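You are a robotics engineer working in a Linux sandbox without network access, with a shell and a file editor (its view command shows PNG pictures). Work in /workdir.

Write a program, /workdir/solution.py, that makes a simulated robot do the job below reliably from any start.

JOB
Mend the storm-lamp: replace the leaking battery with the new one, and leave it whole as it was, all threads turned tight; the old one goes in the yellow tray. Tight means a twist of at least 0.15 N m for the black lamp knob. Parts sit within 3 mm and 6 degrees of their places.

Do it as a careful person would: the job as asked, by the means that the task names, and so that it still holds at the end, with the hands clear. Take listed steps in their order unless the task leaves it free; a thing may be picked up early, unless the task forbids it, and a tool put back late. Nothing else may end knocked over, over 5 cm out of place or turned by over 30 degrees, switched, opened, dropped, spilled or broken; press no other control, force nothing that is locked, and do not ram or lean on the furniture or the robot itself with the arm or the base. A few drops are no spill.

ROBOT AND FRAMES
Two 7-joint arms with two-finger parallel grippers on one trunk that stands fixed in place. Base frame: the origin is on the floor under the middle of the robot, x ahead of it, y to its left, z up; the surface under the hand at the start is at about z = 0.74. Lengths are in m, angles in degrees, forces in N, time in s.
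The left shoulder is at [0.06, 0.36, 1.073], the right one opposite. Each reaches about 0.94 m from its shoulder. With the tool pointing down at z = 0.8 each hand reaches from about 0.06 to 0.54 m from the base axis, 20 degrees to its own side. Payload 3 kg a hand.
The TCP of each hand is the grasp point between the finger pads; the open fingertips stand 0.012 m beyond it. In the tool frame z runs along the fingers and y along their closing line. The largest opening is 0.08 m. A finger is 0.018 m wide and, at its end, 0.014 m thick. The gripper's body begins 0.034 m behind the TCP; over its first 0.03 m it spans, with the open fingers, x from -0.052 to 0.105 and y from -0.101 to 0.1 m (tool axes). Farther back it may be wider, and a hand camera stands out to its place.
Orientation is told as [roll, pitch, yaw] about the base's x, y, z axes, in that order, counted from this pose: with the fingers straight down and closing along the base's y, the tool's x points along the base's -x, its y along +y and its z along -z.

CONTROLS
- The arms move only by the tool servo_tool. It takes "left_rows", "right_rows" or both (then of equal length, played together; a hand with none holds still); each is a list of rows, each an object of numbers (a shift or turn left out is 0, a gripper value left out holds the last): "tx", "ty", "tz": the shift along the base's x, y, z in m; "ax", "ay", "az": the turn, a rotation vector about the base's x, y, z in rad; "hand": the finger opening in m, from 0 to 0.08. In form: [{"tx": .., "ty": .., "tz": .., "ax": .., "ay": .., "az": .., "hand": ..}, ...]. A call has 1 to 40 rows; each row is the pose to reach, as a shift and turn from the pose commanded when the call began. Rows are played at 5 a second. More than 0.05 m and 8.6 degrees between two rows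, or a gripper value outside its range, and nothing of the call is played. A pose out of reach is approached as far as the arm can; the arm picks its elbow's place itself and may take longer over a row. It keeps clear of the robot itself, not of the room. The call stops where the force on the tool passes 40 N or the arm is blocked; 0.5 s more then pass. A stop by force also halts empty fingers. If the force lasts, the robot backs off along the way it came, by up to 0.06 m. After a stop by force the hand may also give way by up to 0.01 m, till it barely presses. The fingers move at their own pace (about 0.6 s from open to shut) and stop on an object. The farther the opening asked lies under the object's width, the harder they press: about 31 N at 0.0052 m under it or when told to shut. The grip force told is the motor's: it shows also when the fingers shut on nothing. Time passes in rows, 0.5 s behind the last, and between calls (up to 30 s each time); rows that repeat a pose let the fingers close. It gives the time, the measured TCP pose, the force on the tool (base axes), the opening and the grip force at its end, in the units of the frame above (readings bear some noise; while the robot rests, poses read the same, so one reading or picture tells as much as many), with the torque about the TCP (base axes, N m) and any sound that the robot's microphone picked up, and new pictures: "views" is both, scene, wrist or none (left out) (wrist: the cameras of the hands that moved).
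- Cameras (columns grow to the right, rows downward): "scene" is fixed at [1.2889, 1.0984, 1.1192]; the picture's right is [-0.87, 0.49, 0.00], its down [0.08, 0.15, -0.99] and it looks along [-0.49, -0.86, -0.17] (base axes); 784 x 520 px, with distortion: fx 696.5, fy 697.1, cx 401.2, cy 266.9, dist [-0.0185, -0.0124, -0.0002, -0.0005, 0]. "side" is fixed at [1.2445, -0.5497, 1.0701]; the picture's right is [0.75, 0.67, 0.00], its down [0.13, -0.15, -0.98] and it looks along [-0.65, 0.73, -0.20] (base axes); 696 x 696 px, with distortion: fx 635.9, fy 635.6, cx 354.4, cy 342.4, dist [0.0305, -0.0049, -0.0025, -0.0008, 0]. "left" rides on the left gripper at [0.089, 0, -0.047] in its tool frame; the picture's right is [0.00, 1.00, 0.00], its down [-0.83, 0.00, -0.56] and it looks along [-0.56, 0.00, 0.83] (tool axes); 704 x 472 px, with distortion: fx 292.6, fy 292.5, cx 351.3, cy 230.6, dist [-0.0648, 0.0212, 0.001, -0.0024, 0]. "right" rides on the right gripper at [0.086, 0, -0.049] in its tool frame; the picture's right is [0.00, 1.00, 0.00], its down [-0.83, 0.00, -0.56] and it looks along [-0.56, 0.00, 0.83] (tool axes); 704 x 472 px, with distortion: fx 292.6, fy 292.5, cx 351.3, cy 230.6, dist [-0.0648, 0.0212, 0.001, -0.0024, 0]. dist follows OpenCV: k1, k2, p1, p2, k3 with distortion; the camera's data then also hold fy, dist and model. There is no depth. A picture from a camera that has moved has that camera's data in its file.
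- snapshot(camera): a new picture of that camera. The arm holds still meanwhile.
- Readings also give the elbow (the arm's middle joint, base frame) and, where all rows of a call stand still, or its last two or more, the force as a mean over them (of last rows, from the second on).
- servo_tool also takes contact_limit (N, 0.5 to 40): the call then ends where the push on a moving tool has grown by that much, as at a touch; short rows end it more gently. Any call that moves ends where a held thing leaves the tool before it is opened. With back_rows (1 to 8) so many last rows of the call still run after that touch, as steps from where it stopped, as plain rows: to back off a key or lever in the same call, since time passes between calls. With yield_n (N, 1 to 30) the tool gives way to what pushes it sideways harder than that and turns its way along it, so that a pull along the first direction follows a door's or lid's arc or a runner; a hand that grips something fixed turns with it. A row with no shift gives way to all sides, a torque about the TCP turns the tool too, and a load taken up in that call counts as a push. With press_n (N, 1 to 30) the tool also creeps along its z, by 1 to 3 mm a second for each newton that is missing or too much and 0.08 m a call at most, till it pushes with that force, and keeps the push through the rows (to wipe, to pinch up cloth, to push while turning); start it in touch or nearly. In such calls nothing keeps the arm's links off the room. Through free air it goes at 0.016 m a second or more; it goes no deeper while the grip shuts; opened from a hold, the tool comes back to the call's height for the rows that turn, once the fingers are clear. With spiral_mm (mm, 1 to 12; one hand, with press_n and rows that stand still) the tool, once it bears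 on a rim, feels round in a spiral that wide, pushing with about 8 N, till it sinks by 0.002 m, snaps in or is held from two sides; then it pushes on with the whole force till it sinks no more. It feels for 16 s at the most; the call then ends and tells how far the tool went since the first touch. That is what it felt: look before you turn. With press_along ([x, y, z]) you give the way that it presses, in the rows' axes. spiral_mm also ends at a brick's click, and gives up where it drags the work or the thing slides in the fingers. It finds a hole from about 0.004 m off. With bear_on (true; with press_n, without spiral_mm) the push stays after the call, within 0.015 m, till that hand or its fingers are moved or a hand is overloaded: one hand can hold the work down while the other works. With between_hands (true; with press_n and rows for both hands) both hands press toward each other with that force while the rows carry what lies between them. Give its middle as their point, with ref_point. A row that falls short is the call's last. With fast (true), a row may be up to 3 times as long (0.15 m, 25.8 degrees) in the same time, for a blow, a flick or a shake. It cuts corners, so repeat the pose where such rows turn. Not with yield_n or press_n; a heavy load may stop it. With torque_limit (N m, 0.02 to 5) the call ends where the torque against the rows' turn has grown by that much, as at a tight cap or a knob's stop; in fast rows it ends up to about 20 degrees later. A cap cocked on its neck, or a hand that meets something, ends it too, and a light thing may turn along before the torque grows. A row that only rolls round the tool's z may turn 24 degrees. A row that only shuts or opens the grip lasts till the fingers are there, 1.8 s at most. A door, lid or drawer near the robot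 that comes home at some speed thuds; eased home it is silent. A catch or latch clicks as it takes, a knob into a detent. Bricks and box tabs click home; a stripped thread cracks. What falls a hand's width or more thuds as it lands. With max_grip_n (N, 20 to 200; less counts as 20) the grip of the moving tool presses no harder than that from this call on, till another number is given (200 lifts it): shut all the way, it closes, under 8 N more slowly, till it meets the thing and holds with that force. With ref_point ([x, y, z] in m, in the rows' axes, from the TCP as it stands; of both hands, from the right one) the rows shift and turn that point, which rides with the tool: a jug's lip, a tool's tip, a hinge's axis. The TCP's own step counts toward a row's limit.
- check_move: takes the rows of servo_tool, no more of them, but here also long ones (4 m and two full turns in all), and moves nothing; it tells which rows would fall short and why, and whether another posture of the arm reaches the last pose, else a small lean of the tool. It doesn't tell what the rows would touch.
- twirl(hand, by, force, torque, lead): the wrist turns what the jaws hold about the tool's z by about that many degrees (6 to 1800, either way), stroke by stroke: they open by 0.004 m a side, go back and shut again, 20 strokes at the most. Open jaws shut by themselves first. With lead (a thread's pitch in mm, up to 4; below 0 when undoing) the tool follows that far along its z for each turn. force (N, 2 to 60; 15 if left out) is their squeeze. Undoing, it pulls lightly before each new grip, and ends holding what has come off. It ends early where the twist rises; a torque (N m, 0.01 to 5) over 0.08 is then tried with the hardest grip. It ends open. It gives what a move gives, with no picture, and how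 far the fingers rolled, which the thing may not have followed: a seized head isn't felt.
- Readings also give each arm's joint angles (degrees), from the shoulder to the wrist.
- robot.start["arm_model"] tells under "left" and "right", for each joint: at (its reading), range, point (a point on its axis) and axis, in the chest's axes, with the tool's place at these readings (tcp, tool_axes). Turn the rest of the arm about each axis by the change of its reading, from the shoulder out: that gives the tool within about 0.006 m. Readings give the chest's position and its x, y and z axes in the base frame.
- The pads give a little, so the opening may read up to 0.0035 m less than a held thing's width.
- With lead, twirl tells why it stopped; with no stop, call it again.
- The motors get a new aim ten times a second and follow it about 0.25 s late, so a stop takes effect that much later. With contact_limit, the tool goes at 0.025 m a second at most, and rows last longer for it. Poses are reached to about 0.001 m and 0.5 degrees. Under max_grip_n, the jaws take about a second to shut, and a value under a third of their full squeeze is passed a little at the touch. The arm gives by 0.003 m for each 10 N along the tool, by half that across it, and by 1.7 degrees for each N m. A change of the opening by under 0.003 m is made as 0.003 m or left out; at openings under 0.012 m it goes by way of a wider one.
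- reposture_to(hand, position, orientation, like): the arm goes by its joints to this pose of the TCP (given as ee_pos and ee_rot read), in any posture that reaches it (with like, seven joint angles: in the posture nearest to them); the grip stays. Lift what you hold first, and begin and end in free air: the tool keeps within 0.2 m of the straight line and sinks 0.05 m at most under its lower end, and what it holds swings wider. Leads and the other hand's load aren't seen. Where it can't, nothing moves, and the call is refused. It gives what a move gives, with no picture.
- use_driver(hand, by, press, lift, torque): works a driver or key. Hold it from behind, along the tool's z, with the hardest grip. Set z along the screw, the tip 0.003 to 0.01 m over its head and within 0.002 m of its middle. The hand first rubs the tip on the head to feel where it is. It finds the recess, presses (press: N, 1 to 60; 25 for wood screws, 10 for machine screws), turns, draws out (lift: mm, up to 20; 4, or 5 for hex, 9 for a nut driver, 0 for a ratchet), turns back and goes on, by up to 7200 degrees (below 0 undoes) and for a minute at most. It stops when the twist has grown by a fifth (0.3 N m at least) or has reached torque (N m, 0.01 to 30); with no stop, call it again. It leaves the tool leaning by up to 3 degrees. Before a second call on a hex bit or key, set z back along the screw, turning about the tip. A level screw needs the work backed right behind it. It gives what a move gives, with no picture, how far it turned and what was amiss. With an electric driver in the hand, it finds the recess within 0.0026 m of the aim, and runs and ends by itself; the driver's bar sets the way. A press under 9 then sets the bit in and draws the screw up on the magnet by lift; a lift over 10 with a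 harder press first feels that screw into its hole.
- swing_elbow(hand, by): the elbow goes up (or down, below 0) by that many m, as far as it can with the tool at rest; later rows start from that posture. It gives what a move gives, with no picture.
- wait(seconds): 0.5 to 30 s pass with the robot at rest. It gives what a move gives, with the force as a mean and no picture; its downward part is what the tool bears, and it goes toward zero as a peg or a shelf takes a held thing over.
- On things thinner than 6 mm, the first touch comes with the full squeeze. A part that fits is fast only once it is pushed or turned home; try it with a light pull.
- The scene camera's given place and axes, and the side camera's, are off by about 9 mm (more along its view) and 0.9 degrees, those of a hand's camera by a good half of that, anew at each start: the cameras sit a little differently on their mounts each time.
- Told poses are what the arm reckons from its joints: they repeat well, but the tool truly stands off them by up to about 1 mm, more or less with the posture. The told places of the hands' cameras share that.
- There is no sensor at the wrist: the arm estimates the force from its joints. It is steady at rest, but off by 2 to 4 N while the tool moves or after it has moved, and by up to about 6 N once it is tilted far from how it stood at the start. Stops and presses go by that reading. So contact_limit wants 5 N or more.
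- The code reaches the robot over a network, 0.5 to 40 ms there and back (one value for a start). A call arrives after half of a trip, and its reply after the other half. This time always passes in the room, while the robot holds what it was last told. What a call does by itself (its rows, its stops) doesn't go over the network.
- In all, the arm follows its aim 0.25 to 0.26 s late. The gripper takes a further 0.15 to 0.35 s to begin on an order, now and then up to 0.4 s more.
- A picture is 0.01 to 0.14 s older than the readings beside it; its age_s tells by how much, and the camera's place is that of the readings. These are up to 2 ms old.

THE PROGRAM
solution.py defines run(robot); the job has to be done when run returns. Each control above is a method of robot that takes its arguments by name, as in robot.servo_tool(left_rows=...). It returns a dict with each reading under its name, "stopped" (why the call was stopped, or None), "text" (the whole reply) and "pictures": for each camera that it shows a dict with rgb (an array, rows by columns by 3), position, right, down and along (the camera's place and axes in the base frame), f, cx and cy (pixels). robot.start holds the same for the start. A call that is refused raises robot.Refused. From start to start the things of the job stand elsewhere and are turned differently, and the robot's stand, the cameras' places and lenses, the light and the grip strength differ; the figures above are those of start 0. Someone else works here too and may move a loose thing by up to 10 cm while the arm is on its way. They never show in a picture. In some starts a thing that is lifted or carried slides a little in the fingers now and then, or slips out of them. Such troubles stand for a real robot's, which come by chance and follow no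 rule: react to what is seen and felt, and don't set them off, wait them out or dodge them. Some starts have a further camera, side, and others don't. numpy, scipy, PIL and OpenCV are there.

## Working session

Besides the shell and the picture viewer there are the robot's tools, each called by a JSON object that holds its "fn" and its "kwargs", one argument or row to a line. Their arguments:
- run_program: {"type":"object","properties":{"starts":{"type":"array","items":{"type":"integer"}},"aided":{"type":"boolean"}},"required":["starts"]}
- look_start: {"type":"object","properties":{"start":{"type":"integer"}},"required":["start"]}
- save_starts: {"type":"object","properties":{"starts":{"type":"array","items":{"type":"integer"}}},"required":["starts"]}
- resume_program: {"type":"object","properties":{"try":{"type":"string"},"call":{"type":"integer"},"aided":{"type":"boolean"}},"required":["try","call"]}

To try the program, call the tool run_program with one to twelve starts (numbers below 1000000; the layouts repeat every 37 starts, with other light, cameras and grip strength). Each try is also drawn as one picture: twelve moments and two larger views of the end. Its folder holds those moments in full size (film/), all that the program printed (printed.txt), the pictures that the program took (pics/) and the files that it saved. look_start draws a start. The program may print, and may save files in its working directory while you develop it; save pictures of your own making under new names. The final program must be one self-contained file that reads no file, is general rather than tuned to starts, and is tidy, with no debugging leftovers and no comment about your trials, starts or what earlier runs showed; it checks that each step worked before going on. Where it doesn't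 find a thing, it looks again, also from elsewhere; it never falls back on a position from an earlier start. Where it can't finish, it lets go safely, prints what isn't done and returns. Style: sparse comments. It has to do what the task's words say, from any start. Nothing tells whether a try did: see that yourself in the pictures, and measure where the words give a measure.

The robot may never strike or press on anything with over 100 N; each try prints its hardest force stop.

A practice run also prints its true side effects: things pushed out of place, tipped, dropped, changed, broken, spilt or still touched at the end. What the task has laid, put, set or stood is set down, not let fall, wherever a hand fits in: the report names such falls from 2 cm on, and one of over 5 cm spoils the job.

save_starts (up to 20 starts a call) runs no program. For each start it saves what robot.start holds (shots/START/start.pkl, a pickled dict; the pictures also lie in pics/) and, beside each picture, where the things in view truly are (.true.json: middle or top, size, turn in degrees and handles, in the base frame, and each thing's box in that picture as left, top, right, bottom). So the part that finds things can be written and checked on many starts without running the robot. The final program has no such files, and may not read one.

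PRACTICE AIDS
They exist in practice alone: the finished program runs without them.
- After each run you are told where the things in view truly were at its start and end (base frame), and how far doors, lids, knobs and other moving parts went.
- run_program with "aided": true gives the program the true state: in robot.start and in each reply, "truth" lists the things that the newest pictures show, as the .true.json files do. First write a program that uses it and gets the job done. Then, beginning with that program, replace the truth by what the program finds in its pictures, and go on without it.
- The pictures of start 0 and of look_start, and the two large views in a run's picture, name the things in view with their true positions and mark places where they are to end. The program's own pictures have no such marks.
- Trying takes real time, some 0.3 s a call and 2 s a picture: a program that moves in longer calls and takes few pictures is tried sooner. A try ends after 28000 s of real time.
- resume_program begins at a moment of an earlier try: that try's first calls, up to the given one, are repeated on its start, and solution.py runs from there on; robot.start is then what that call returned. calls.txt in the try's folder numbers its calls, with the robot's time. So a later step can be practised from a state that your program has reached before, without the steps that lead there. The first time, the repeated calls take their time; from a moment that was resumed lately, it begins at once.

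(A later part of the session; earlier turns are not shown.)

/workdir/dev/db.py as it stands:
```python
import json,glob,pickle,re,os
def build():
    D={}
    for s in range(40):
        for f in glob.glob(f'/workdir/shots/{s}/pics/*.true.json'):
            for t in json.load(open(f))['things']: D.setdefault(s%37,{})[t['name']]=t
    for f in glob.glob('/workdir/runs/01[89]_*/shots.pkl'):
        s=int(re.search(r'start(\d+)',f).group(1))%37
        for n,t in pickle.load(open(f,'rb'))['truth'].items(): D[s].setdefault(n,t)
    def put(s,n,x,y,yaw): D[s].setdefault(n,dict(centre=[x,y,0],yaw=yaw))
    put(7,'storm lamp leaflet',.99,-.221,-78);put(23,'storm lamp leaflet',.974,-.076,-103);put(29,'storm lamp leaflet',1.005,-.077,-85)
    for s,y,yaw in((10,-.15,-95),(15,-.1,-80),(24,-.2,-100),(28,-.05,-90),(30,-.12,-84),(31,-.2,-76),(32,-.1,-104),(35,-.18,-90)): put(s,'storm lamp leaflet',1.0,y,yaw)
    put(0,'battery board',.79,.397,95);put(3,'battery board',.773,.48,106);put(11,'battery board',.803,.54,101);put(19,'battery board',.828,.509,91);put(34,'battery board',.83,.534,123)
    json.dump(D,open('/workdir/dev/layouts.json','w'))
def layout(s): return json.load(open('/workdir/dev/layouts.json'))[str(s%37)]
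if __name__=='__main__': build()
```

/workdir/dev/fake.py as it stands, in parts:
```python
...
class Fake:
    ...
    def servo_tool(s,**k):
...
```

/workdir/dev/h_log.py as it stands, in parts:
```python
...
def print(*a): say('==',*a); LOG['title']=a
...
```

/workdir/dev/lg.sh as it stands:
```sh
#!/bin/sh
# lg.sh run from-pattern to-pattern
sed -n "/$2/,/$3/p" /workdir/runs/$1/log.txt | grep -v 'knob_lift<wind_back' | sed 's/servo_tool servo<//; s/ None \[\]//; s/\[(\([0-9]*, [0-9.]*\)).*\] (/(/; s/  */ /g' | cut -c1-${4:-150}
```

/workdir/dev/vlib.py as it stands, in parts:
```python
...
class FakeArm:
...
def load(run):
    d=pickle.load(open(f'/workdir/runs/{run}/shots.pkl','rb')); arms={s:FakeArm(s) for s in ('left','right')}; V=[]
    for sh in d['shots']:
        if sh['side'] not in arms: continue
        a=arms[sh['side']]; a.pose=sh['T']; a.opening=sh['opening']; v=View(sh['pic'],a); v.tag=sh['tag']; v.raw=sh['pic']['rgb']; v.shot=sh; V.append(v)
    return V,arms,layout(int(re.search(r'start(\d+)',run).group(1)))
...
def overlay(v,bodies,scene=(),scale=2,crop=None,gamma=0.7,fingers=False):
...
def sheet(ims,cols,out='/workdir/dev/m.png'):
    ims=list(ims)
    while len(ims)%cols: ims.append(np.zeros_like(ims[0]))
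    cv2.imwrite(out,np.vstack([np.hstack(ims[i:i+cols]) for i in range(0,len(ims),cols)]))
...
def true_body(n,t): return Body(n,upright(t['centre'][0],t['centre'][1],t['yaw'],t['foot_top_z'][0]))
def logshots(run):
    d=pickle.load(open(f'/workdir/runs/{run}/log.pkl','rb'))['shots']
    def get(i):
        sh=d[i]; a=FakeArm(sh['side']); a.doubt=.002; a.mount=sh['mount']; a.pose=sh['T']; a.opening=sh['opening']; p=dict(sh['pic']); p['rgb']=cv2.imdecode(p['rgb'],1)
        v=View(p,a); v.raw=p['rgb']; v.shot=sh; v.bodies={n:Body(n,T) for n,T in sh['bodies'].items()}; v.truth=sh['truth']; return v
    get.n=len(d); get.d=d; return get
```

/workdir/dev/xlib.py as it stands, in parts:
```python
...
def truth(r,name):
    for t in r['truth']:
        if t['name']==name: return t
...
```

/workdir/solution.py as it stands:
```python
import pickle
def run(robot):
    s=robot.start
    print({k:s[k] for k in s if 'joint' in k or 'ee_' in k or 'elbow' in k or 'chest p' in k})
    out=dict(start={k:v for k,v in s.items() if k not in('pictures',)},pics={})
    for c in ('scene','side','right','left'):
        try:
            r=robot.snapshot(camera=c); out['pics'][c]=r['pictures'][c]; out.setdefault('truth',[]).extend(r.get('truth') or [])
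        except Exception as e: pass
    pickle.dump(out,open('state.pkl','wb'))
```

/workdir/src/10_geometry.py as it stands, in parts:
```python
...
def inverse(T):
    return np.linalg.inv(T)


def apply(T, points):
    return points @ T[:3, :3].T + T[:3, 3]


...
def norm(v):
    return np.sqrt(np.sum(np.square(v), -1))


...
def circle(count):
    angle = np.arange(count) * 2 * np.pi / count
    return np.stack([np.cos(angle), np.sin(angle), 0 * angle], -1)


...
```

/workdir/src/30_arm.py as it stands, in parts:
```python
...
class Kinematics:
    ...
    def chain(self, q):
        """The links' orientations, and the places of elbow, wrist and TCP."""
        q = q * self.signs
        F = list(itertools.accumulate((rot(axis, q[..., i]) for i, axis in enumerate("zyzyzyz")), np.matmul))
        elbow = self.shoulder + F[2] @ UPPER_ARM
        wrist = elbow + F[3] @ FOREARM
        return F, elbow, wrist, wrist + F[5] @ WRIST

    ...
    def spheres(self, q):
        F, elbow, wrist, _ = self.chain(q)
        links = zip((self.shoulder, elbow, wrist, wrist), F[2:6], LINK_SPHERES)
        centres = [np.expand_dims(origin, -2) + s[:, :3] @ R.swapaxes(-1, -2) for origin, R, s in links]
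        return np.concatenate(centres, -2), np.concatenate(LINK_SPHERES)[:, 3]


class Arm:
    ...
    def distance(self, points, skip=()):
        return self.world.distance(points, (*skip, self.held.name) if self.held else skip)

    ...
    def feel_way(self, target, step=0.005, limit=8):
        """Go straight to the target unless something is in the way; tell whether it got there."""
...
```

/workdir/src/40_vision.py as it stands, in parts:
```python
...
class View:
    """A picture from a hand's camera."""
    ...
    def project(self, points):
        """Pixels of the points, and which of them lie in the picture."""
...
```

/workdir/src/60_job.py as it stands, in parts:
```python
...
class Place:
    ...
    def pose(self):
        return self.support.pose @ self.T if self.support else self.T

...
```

View /workdir/runs/029_start38/film.png

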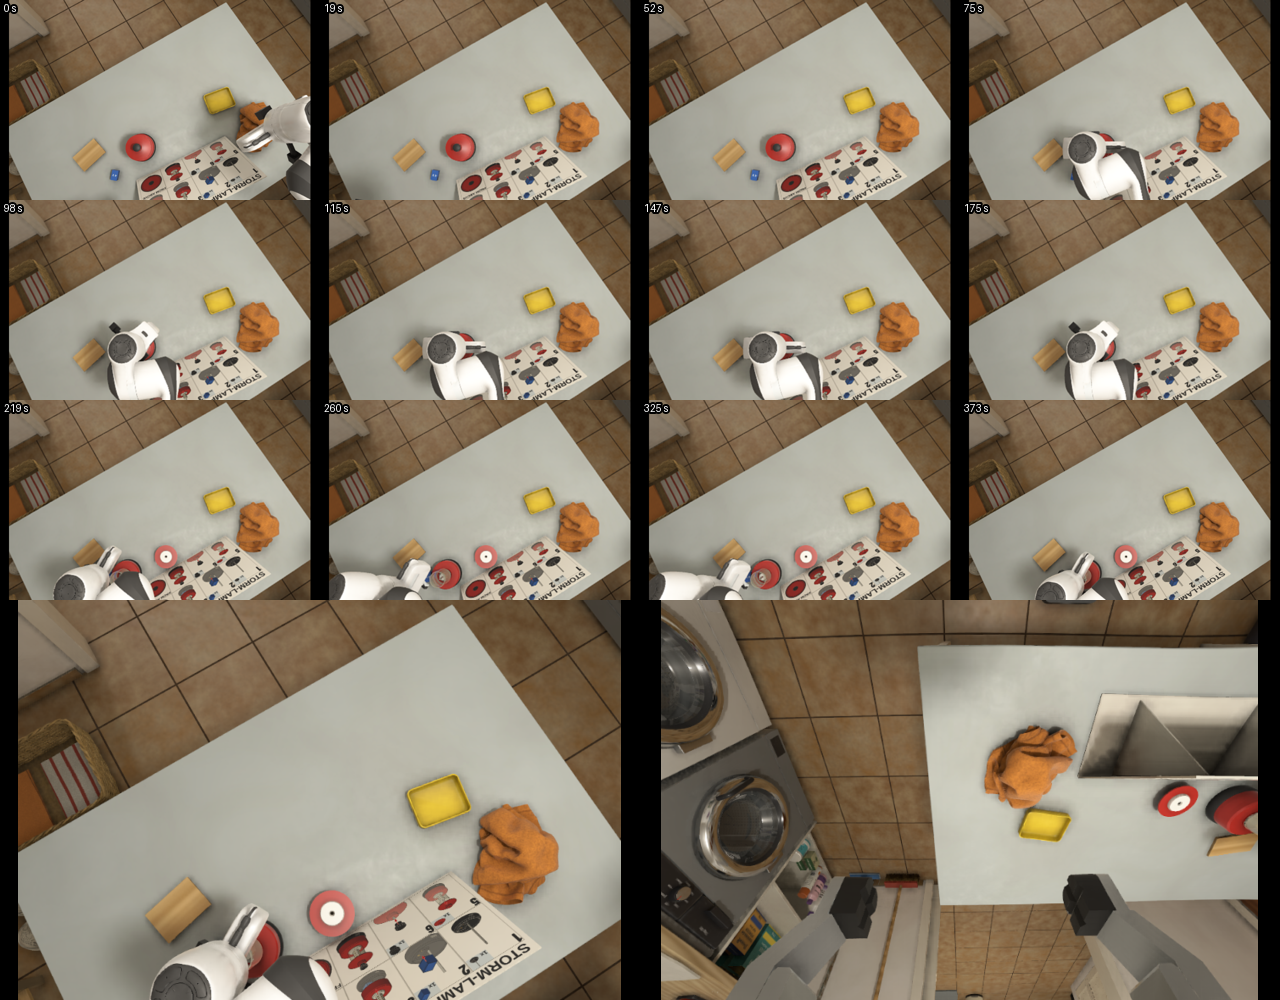

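```bash
cd /workdir; grep -h lamp_rise runs/029_*/log.txt runs/027_*/log.txt | cut -c1-100; cat > dev/armov.py <<'E'
from vlib import *
def draw(pic,qs,chest,scale=2):
    im=cv2.resize(np.ascontiguousarray(np.asarray(pic['rgb'])[...,::-1]),None,fx=scale,fy=scale,interpolation=cv2.INTER_CUBIC)
    a=FakeArm('left'); a.pose=pose(); a.opening=0; v=View(pic,a)
    for side,q in qs.items():
        k=Kinematics(side,chest); c,r=k.spheres(np.array(q,float))
        uv,_=v.project(c); d=apply(inverse(v.camera),c)[:,2]
        for p,rr,dd in zip(uv,r,d):
            if dd>0.1: cv2.circle(im,tuple((p*scale).astype(int).tolist()),int(rr*v.focal[0]/dd*scale),(0,255,0),1,cv2.LINE_AA)
    return im
if __name__=='__main__':
    ims=[]
    for run in sys.argv[1:]:
        d=pickle.load(open(f'/workdir/runs/{run}/state.pkl','rb')); s=d['start']
        for c in ('scene','side'):
            if c in d['pics']:
                im=draw(d['pics'][c],{x:s[x+'_joint angles'] for x in('left','right')},s['chest position']); f=900/max(im.shape[:2]); im=cv2.resize(im,None,fx=f,fy=f,interpolation=cv2.INTER_AREA); o=np.zeros((700,900,3),np.uint8); im=im[:700]; o[:im.shape[0],:im.shape[1]]=im; ims.append(o)
    sheet(ims,2)
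E
cd dev; python armov.py 030_start38 031_start39
```

```text
[106 179s] lamp_rise False 4.3 [(197, 0.8), (196, 0.8)]
[112 186s] lamp_rise False 7.0 [(202, 0.87), (117, 0.52)]
[138 223s] lamp_rise False 7.5 [(218, 0.83), (125, 0.48)]
[256 390s] lamp_rise False 7.4 [(121, 0.63), (46, 0.25)]
[105 177s] lamp_rise False 7.0 [(212, 0.83), (139, 0.56)]
[195 321s] lamp_rise False 6.6 [(106, 0.55), (41, 0.22)]
[120 198s] lamp_rise False 7.1 [(201, 0.82), (130, 0.53)]
[220 359s] lamp_rise False 7.7 [(118, 0.6), (44, 0.24)]
[113 185s] lamp_rise False 6.8 [(218, 0.86), (118, 0.47)]
[220 356s] lamp_rise False 6.6 [(124, 0.65), (42, 0.23)]
[117 193s] lamp_rise False 7.2 [(196, 0.89), (148, 0.68)] {'name': 'storm lamp base', 'centre': [0.7
[219 356s] lamp_rise False 6.9 [(95, 0.59), (24, 0.17)] {'name': 'storm lamp base', 'centre': [0.761
[115 198s] lamp_rise False 6.8 [(207, 0.86), (137, 0.59)] {'name': 'storm lamp base', 'centre': [0.6
[218 373s] lamp_rise False 6.6 [(113, 0.69), (29, 0.2)] {'name': 'storm lamp base', 'centre': [0.694
```

View /workdir/dev/m.png

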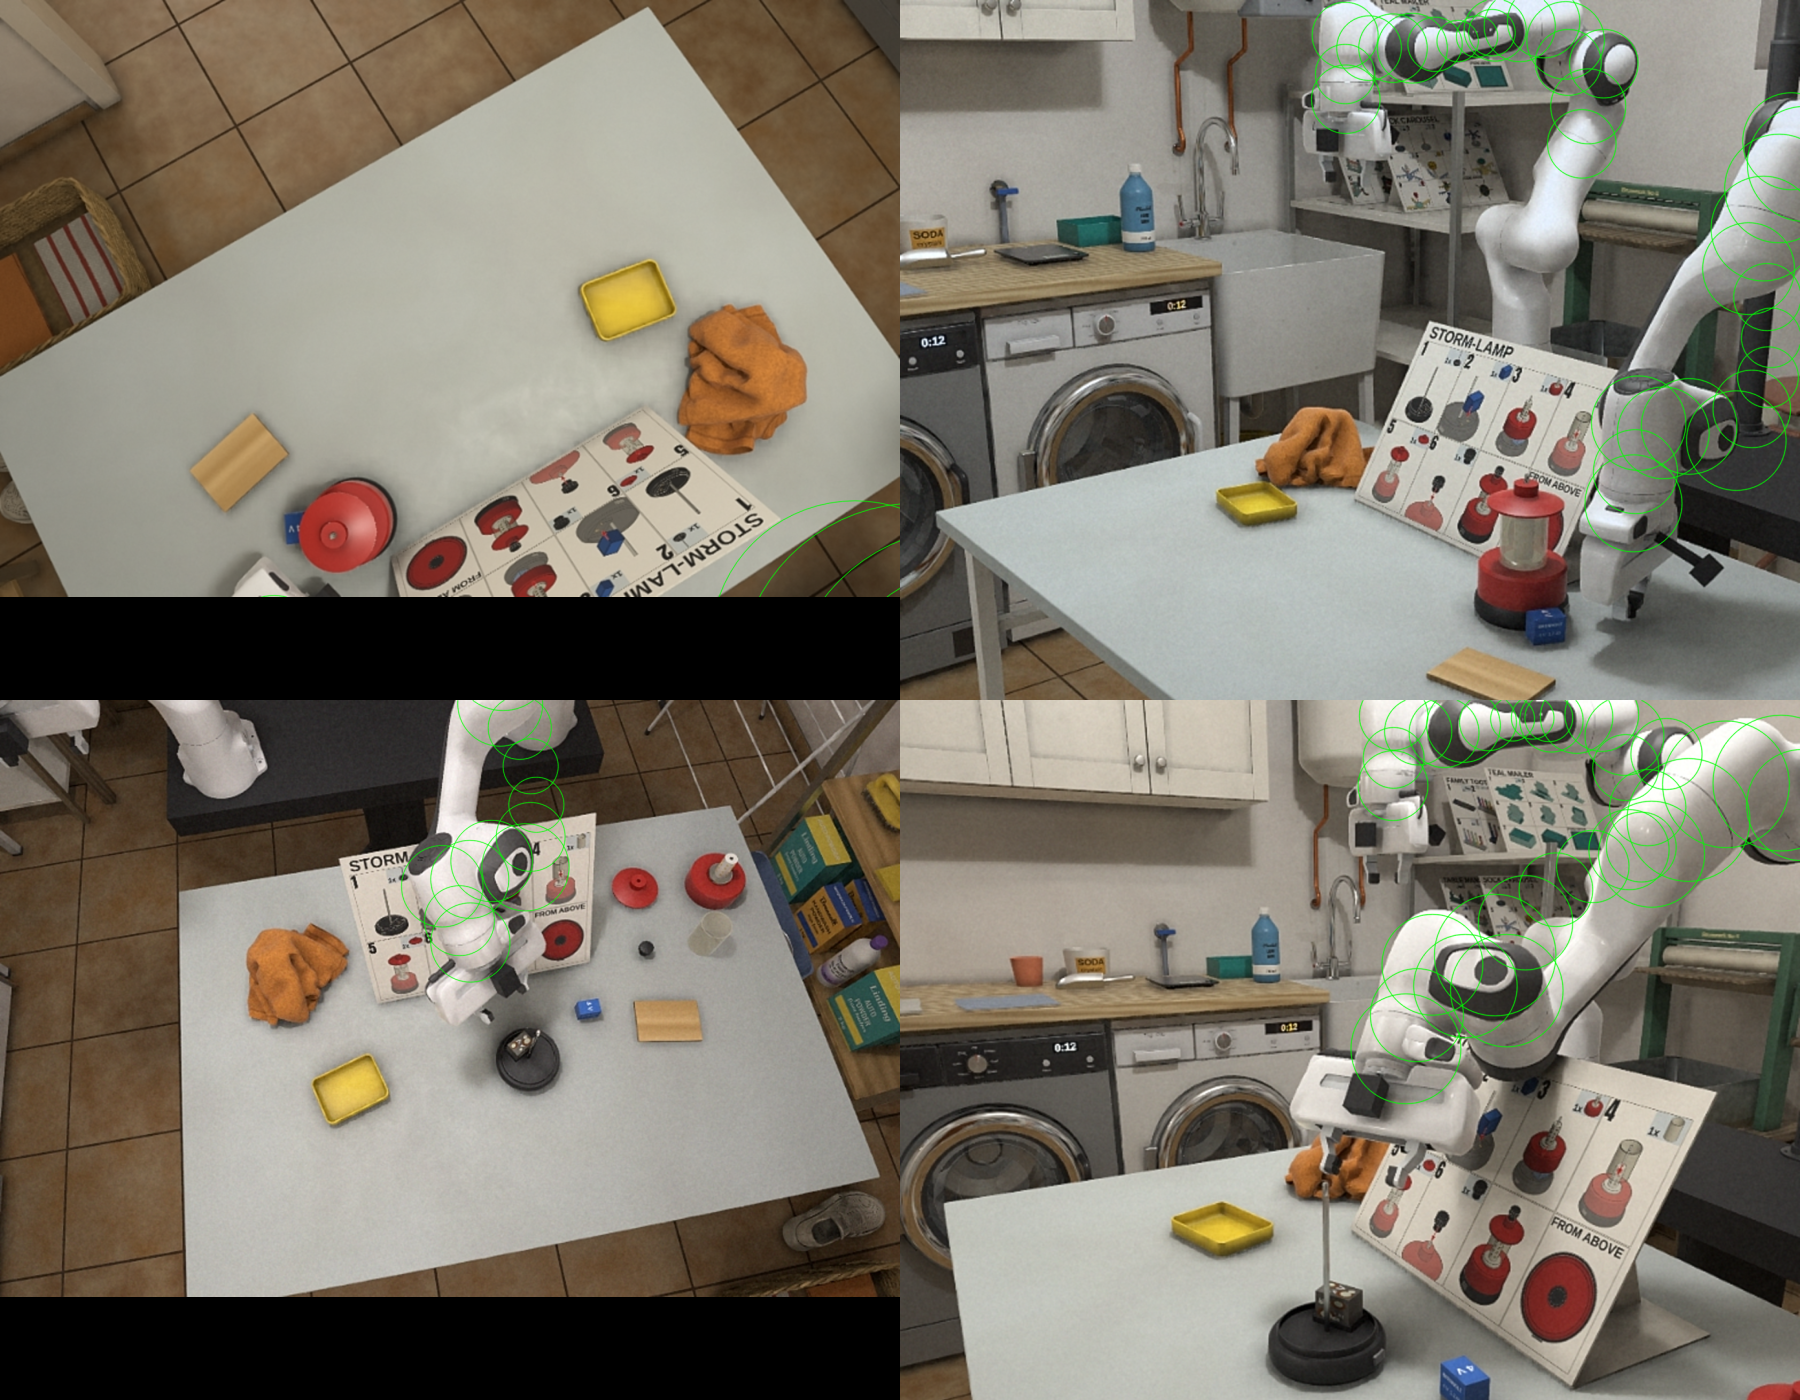

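```bash
cd /workdir; cat > dev/p2.py <<'E'
import pickle
def run(robot):
    s=robot.start
    print(s['text'][:900])
    r=robot.check_move(left_rows=[{'tz':-0.01},{'tz':-0.03},{'tz':-0.05}]); print(r['text'])
    r=robot.check_move(left_rows=[{'tz':0.1},{'tz':0.2},{'tz':0.3},{'tz':0.4}]); print(r['text'])
    out=dict(start={k:v for k,v in s.items() if k not in('pictures',)},pics={})
    for c in ('scene','side','right','left'):
        try:
            r=robot.snapshot(camera=c); out['pics'][c]=r['pictures'][c]; out.setdefault('truth',[]).extend(r.get('truth') or [])
        except Exception as e: pass
    pickle.dump(out,open('state.pkl','wb'))
E
cp dev/p2.py solution.py; dev/lg.sh 029_start41 'putting the new' 'Traceback' 170 | tail -24;  dev/lg.sh 029_start47 'tightening' 'Traceback' 200 | tail -24
```

```text
[230 376s] == putting the new battery in
[237 387s] #44 track<seize moved 2.5 new battery [ 0.6 -0.7 -1. ] yaw 4 tilt 17.0/16 (82, 0.96)
[240 391s] #45 seize<transfer moved 1.3 new battery [ 0.8 -0.9 0.4] yaw 3 tilt 15.6/16 (79, 0.81)
[242 394s] grasp True 0.04 0.04
[246 401s] #46 hold [-1. 0.6 -1. ] [ 0. 0.6 -0. ] new battery [-1. -1.8 -0.2] yaw 0 tilt 0.7/0 [(64, 0.73)]
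[249 407s] lowered new battery [ 0.5 -0.4 -0.4] F [-2.6 -0.4 3.4] at [0.7, 0.0]
[252 411s] #47 track<put moved 1.8 new battery [-0.1 0.6 0. ] yaw -1 tilt 0.0/0 (57, 0.83)
[256 415s] #48 track<seize moved 0.4 new battery [-0.1 0.2 0. ] yaw -0 tilt 0.0/0 (72, 0.8)
[259 419s] #49 seize<transfer moved 7.1 new battery [ 0.9 -6.8 -0. ] yaw 9 tilt 0.0/0 (50, 0.52)
[263 424s] #50 track<seize moved 7.5 new battery [-0.3 0.6 -0. ] yaw -0 tilt 0.0/0 (79, 0.82)
[266 429s] #51 seize<transfer moved 7.4 new battery [ 1. -6.7 0. ] yaw 9 tilt 0.0/0 (50, 0.52)
[270 434s] #52 track<seize moved 7.4 new battery [-0.4 0.6 0. ] yaw -0 tilt 0.0/0 (78, 0.81)
[273 437s] #53 seize<transfer moved 7.3 new battery [ 0.6 -6.7 0. ] yaw 9 tilt 0.0/0 (52, 0.55)
[277 442s] #54 track<seize moved 6.8 new battery [-0.2 0.1 -0. ] yaw -0 tilt 0.0/0 (73, 0.79)
[280 446s] #55 seize<transfer moved 6.6 new battery [ 0.8 -6.4 0. ] yaw 9 tilt 0.0/0 (49, 0.51)
[284 452s] #56 track<seize moved 6.4 new battery [-0.2 -0.1 0. ] yaw -0 tilt 0.0/0 (76, 0.8)
[287 456s] #57 seize<transfer moved 6.5 new battery [ 1.3 -6.4 0. ] yaw 10 tilt 0.0/0 (51, 0.53)
[291 461s] #58 track<seize moved 7.2 new battery [-0.3 0.6 0. ] yaw -0 tilt 0.0/0 (77, 0.81)
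Traceback (most recent call last):
[291 461s] FAIL ('putting the new battery in',) Trouble('the new battery could not be gripped')
[291 461s] end cpu 29
[381 625s] #73 track<seize moved 0.3 knob [-0.4 1.4 0.5] yaw 157 tilt 0.0/0 (53, 0.77)
[384 629s] #74 seize<screw_on moved 0.2 knob [-0.2 1.3 0.5] yaw 157 tilt 0.0/0 (69, 0.6)
[386 632s] grasp True 0.0281 0.028
[391 641s] #75 hold [-0.4 -0.1 1.2] [-0.3 -0.3 0. ] knob [ 1.5 -0.5 0.7] yaw 157 tilt 0.6/1 [(48, 0.6)]
[391 641s] #75 track<lower moved 0.3 base [ 0.7 1.4 -0. ] pocket yaw -3 (227, 0.87)
[394 645s] glide<feel_way<lower row 7 (right hand): CONTACT [] [0.7545, -0.119, 0.9382] [0.1, 0.3, 162.9] F [1.3, 0.4, 1.5] Tz 0.23 o 0.0281
[395 647s] glide<feel_way<lower row 4 (right hand): CONTACT [] [0.7543, -0.1191, 0.938] [0.1, 0.5, 162.9] F [-0.8, -0.3, 1.1] Tz 0.15 o 0.0281
[398 649s] #76 hold [ 0.1 -0.1 -0.1] [0.2 0.1 0. ] knob [1.3 0.2 1.3] yaw 157 tilt 0.3/0 [(50, 0.61)]
[398 649s] #76 track<lower moved 0.3 base [ 0.6 1.2 -0. ] pocket yaw -3 (226, 0.87)
[401 652s] lowered knob [ 0.8 -1.5 1. ] F [ 1.1 -1.5 6.4] at [0.755, -0.119]
[407 663s] lift 5.74 (0.929, 126.0) (-64.0, 0)
[415 677s] lift 4.97 (0.928, -144.0) (-65.0, 0)
[423 689s] lift 4.31 (0.927, -54.0) (-65.0, 0)
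[431 702s] lift 3.65 (0.926, 36.0) (-66.0, 0)
[439 715s] lift 2.75 (0.926, 126.0) (-66.0, 0)
[447 728s] lift 2.52 (0.925, -144.0) (-66.0, 0)
[455 741s] lift 1.15 (0.924, -54.0) (-66.0, 0)
[479 768s] twist False idle 0.03 0.02 0.01 -0.01 -0.04 0.03 0.03 -0.07 0.04 0.01 0.05 -0.07 0.00 0.03 -0.15 -0.01 -0.02 0.15 -0.09 0.06 0.00 -0.06 0.04 z 0.9271
[483 774s] lift 0.26 (0.923, 42.0) (-66.0, 0)
[490 782s] twist True idle 0.03 0.05 0.18 0.31 0.19 0.39 z 0.9275
[490 782s] tight ['0.05', '0.18', '0.31', '0.19', '0.39']
Traceback (most recent call last):
[492 785s] FAIL ('tightening the knob',) Trouble('the right hand is caught on its way up')
[492 785s] end cpu 39
```

{"fn": "resume_program", "kwargs": {
  "try": "029_start40",
  "call": 273
}}

```text
refused: call: 1 to 267 in that try
```

```bash
cd /workdir; grep -c REFUSED runs/029_start40/log.txt; grep -n -B1 -A1 ' 41[12]\.' runs/029_start40/calls.txt | head; grep -v 'stops so far: 1.\] \[' runs/029_start40/log.txt | sed -n '/putting the old/,$p' | cut -c1-210 | head -24; cat > dev/t1.py <<'E'
from vlib import *
g=logshots('029_start41'); ims=[]
for i in (48,49):
    v=g(i); t=v.truth['new battery']; ims+=[overlay(v,[true_body('new battery',t)],scale=4,crop=450)]
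v=g(49); ims.append(overlay(v,[g(50).bodies['new battery']],scale=4,crop=450))
sheet(ims,3)
E
cd dev; python t1.py
```

```text
24
251-251 410.1 s servo_tool
252:252 411.7 s servo_tool
253:253 412.8 s servo_tool
254-254 413.7 s servo_tool
[245 375s] == putting the old battery in the tray
[249 380s] #44 track<seize  moved 0.5 old battery [-0.3  0.1  0. ] yaw 1 tilt 0.0/0 (195, 0.7)
[252 386s] #45 seize<transfer  moved 0.3 old battery [-0.5  0.3  0. ] yaw 1 tilt 0.0/0 (128, 0.55)
[254 388s] grasp True 0.0401 0.04
[256 390s] lamp_rise False 7.4 [(121, 0.63), (46, 0.25)]
[261 400s] REFUSED reposture_to reposture<travel<lower<put it found no way there; nothing moved
[263 403s] REFUSED reposture_to reposture<travel<lower<put it found no way there; nothing moved
[265 404s] #47 hold [ 0.3 -0.1 -0.5] [ 0.1 -0.7 -0. ] old battery [0.6 0.3 0.2] yaw 0 tilt 0.8/0 [(71, 0.99)]
[269 409s] REFUSED reposture_to reposture<travel<lower<put it found no way there; nothing moved
[271 409s] #48 hold [ 0.1 -0.3 -0.1] [ 0.  -0.5  0. ] old battery [-0.6  0.8 -0. ] yaw -0 tilt 0.8/0 [(70, 0.99)]
[275 413s] REFUSED reposture_to reposture<travel<lower<put it found no way there; nothing moved
[277 414s] #49 hold [ 0.2  0.4 -0.1] [ 0.  -0.1  0. ] old battery [-0.1  0.7 -0.2] yaw 0 tilt 0.4/1 [(72, 1.0)]
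[281 417s] REFUSED reposture_to reposture<travel<lower<put it found no way there; nothing moved
[283 418s] #50 hold [ 0.1 -0.3  0.9] [ 0.1  3.3 -0. ] old battery [-1.7  0.5  0.7] yaw 0 tilt 3.4/1 [(56, 0.75)]
[286 423s] lowered old battery [-1.5 -0.3 11.1] F [-1.2 -0.9 -1.6] at [0.42, -0.08]
[289 427s] #51 track<put  moved 36.5 old battery [-4.7 -0.4  4. ] yaw -179 tilt 0.0/90 (73, 0.58)
[290 427s] REFUSED reposture_to reposture<travel<rest<use it found no way there; nothing moved
Traceback (most recent call last):
  File "solution.py", line 1557, in run
    try: _run(Spy(robot))
         ~~~~^^^^^^^^^^^^
  File "solution.py", line 1465, in run
    step()
    ~~~~^^
```

View /workdir/dev/m.png

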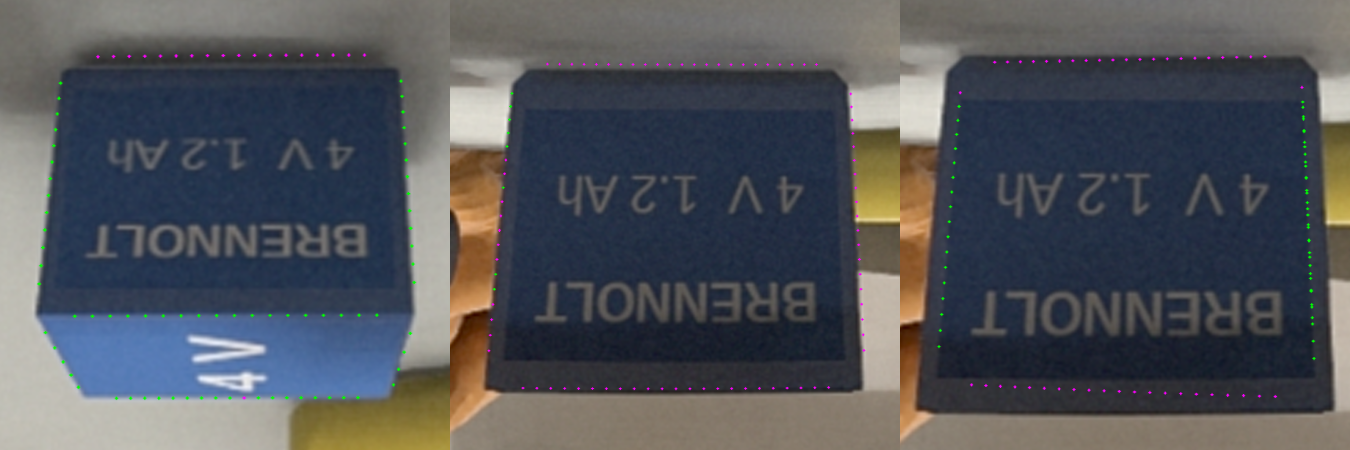

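{"fn": "resume_program", "kwargs": {
  "try": "029_start40",
  "call": 252
}}

```text
start 40: the program ran to its end; ended at 411 s after 6 calls; force stops 0; side effects: sl leaked is still touched; picture: runs/032_start40/film.png
truly, at the start (base frame, m): storm lamp base middle [0.776, 0.103, 0.831], turned 100.0 degrees; new battery middle [0.721, 0.542, 0.762], turned 28.0 degrees; red lamp housing middle [0.776, 0.103, 0.816], turned 100.0 degrees; frosted lamp globe middle [0.776, 0.103, 0.845], turned 100.0 degrees; red lamp hood middle [0.776, 0.103, 0.893], turned 100.0 degrees; black lamp knob middle [0.776, 0.103, 0.923], turned 100.0 degrees; scrap top [0.838, -0.077, 0.744], turned 104.0 degrees; small orange t-shirt middle [0.588, -0.146, 0.773], its own corners (two of the hem, then the upper outer ends) [[0.653, -0.14, 0.741], [0.605, -0.144, 0.741], [0.555, -0.046, 0.741], [0.642, -0.219, 0.741]], the middle of its top edge [0.508, -0.133, 0.742], 19% lying open; storm lamp leaflet middle [0.561, 0.201, 0.873], turned 88.0 degrees; yellow tray middle [0.838, -0.077, 0.751], turned 104.0 degrees; battery board middle [0.773, 0.48, 0.744], turned 106.0 degrees
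truly, at the end (base frame, m): storm lamp base middle [0.777, 0.104, 0.831], turned 102.0 degrees; new battery middle [0.721, 0.542, 0.762], turned 28.0 degrees; red lamp housing middle [0.66, 0.72, 0.79], turned 106.0 degrees; frosted lamp globe middle [0.441, -0.241, 0.777], turned 102.0 degrees; red lamp hood middle [0.56, 0.559, 0.757], turned 99.0 degrees; black lamp knob middle [0.759, 0.299, 0.752], turned 8.0 degrees; leaking battery middle [0.421, -0.08, 0.8], turned -180.0 degrees; scrap top [0.838, -0.077, 0.744], turned 104.0 degrees; small orange t-shirt middle [0.588, -0.146, 0.773], its own corners (two of the hem, then the upper outer ends) [[0.653, -0.14, 0.741], [0.605, -0.144, 0.741], [0.555, -0.046, 0.741], [0.642, -0.219, 0.741]], the middle of its top edge [0.508, -0.133, 0.742], 19% lying open; storm lamp leaflet middle [0.538, 0.2, 0.873], turned 87.0 degrees; yellow tray middle [0.838, -0.077, 0.751], turned 104.0 degrees
t: 410.7
left_ee_pos: [0.4175, -0.0804, 0.8097]
left_ee_rot: [0.4, -36.0, -0.2]
left_force: [-1.6, -2.1, -1.1]
left_wrist_torque: [0.11, 0.21, 0.24]
left_opening: 0.0401
left_grip_force: 26.1
left_joint angles: [-86.8, -35.3, 138.4, 128.3, -58.4, 10.1, 117.6]
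left_elbow: [0.1022, 0.124, 1.2949]
left hand out of reach, approached as far as the arm can: row 4 (row 4: the arm would meet the other arm; short by 0.004 m and 0.0 degrees)
right_ee_pos: [0.4203, -0.4401, 1.2005]
right_ee_rot: [0.0, 0.0, 0.1]
right_force: [0.9, -0.4, -0.4]
right_wrist_torque: [0.05, 0.11, -0.04]
right_opening: 0.0799
right_grip_force: 0.1
right_joint angles: [87.4, 66.1, -134.1, 128.3, 42.6, 104.4, -57.1]
right_elbow: [0.131, -0.0969, 1.254]
left joints allow a turn about the tool's z of: [330.0, 0.0]
chest position: [0.0001, 0.0001, 1.073]
chest axes: [[1.0, 0.0, 0.0], [0.0, 1.0, 0.0], [0.0, 0.0, 1.0]]
stops so 
left hand would fall short: row 1, 2, 3 (row 1: the arm would meet the other arm; short by 0.01 m and 0.0 degrees; no clear posture reaches the last pose from here; it does with the tool turned by [-9.0, 11.0, -6.0] degrees about the base axes)
left hand would fall short: row 2, 3, 4 (row 2: the arm would meet the other arm; short by 0.038 m and 0.0 degrees; no clear posture reaches the last pose from here; it does with the tool turned by [-12.0, 0.0, -9.0] degrees about the base axes)
```

```bash
cd /workdir; cat > dev/p2.py <<'E'
def run(robot):
    def p(t,r): print(t,r['t'],r['right_ee_pos'],r['right_force'],r['right_opening'],r['stopped'],[x for x in r['text'].split('\n') if not x.startswith(('t:','left','right_','chest'))])
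    p('start',robot.start)
    p('open',robot.servo_tool(right_rows=[{'hand':0.05}]*2))
    p('up',robot.servo_tool(right_rows=[{'tz':0.005*i} for i in range(1,6)],contact_limit=12))
    p('wait',robot.wait(seconds=1))
    p('up',robot.servo_tool(right_rows=[{'tz':0.005*i} for i in range(1,3)],contact_limit=12))
E
cp dev/p2.py solution.py; tail -4 runs/029_start47/calls.txt
```

```text
489 780.7 s servo_tool
490 781.9 s servo_tool
491 783.4 s servo_tool
492 785.1 s servo_tool
```

{"fn": "resume_program", "kwargs": {
  "try": "029_start47",
  "call": 490
}}

```text
start 47: the program ran to its end; ended at 787 s after 4 calls; force stops 0; side effects: none; picture: runs/033_start47/film.png
truly, at the start (base frame, m): storm lamp base middle [0.757, -0.124, 0.831], turned -65.0 degrees; new battery middle [0.81, -0.359, 0.761], turned 25.0 degrees; red lamp housing middle [0.757, -0.124, 0.816], turned -65.0 degrees; frosted lamp globe middle [0.757, -0.124, 0.845], turned -65.0 degrees; red lamp hood middle [0.757, -0.124, 0.893], turned -65.0 degrees; black lamp knob middle [0.757, -0.124, 0.923], turned -65.0 degrees; scrap top [0.76, 0.178, 0.744], turned -124.0 degrees; battery board middle [0.781, -0.433, 0.744], turned -107.0 degrees; yellow tray middle [0.76, 0.178, 0.751], turned -124.0 degrees
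truly, at the end (base frame, m): storm lamp base middle [0.755, -0.119, 0.831], turned -67.0 degrees; new battery middle [0.764, -0.141, 0.783], turned -67.0 degrees; red lamp housing middle [0.756, -0.118, 0.816], turned -69.0 degrees; frosted lamp globe middle [0.756, -0.119, 0.845], turned -69.0 degrees; red lamp hood middle [0.756, -0.119, 0.893], turned -68.0 degrees; black lamp knob middle [0.755, -0.119, 0.923], turned -7.0 degrees; leaking battery middle [0.759, 0.181, 0.761], turned 117.0 degrees; scrap top [0.76, 0.178, 0.744], turned -124.0 degrees; yellow tray middle [0.76, 0.178, 0.751], turned -124.0 degrees; storm lamp leaflet middle [1.097, -0.158, 0.873], turned -87.0 degrees; battery board middle [0.781, -0.433, 0.744], turned -107.0 degrees
start 781.9 [0.7554, -0.118, 0.9277] [-0.9, 0.5, 18.9] 0.0278 None ["right joints allow a turn about the tool's z of: [220.0, -140.0]"]
open 783.4 [0.7554, -0.118, 0.9277] [-0.6, -0.7, 1.0] 0.0499 None ["right joints allow a turn about the tool's z of: [220.0, -140.0]"]
up 784.9 [0.7537, -0.1191, 0.9401] [1.8, 0.6, -0.8] 0.0499 None ["right joints allow a turn about the tool's z of: [220.0, -140.0]"]
wait 786.4 [0.7537, -0.1192, 0.9401] [1.8, 0.8, -0.7] 0.0499 None []
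up 787.3 [0.7539, -0.119, 0.9505] [1.5, 1.4, -1.1] 0.0499 None ["right joints allow a turn about the tool's z of: [220.0, -130.0]"]
```

```bash
cd /workdir; cp -r src dev/src_029
cat > dev/t1.py <<'E'
from vlib import *
# gaps at the two known forearm contacts, with mirrored spheres, plain and hull-filled
cases=[([-7.6,33.3,5.1,122.7,-8.1,24.6,-70.7],(0.532,0.049,89)),([35.1,39.2,-16.3,93.8,-36.6,32.2,84.8],(0.572,0.114,92))]
for run in ('030_start38','031_start39'):
    d=pickle.load(open(f'/workdir/runs/{run}/state.pkl','rb')); t=[t for t in d['truth'] if 'leaflet' in t['name']][0]; q=np.array(d['start']['left_joint angles'])
    b=true_body('leaflet',t); k=Kinematics('left',[0,0,1.073]); F,e,w,_=k.chain(q)
    s=LINK_SPHERES[2]*[1,-1,1,1]; c=w+s[:,:3]@F[4].T; print(t['centre'],t['yaw'],((b.distance(c)-s[:,3])*1000).round())
    # nearest leaflet top-edge point in the link-5 frame
    P=apply(b.pose,np.array([(x,0.056,0.265) for x in np.linspace(-.21,.21,43)])); L=(P-w)@F[4]; i=np.argmin(np.min(norm(L[:,None]-s[:,:3])-s[:,3],1)); print((L[i]*1000).round())
E
cd dev; python t1.py
```

```text
[0.532, 0.049, 0.873] 89.0 [220. 178. 146. 113.  69.  29.  13.   2.  69.]
[  29. -126.  -46.]
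[0.572, 0.114, 0.873] 92.0 [228. 186. 153. 127.  85.  43.  13.   4.  65.]
[  24. -124.  -19.]
```

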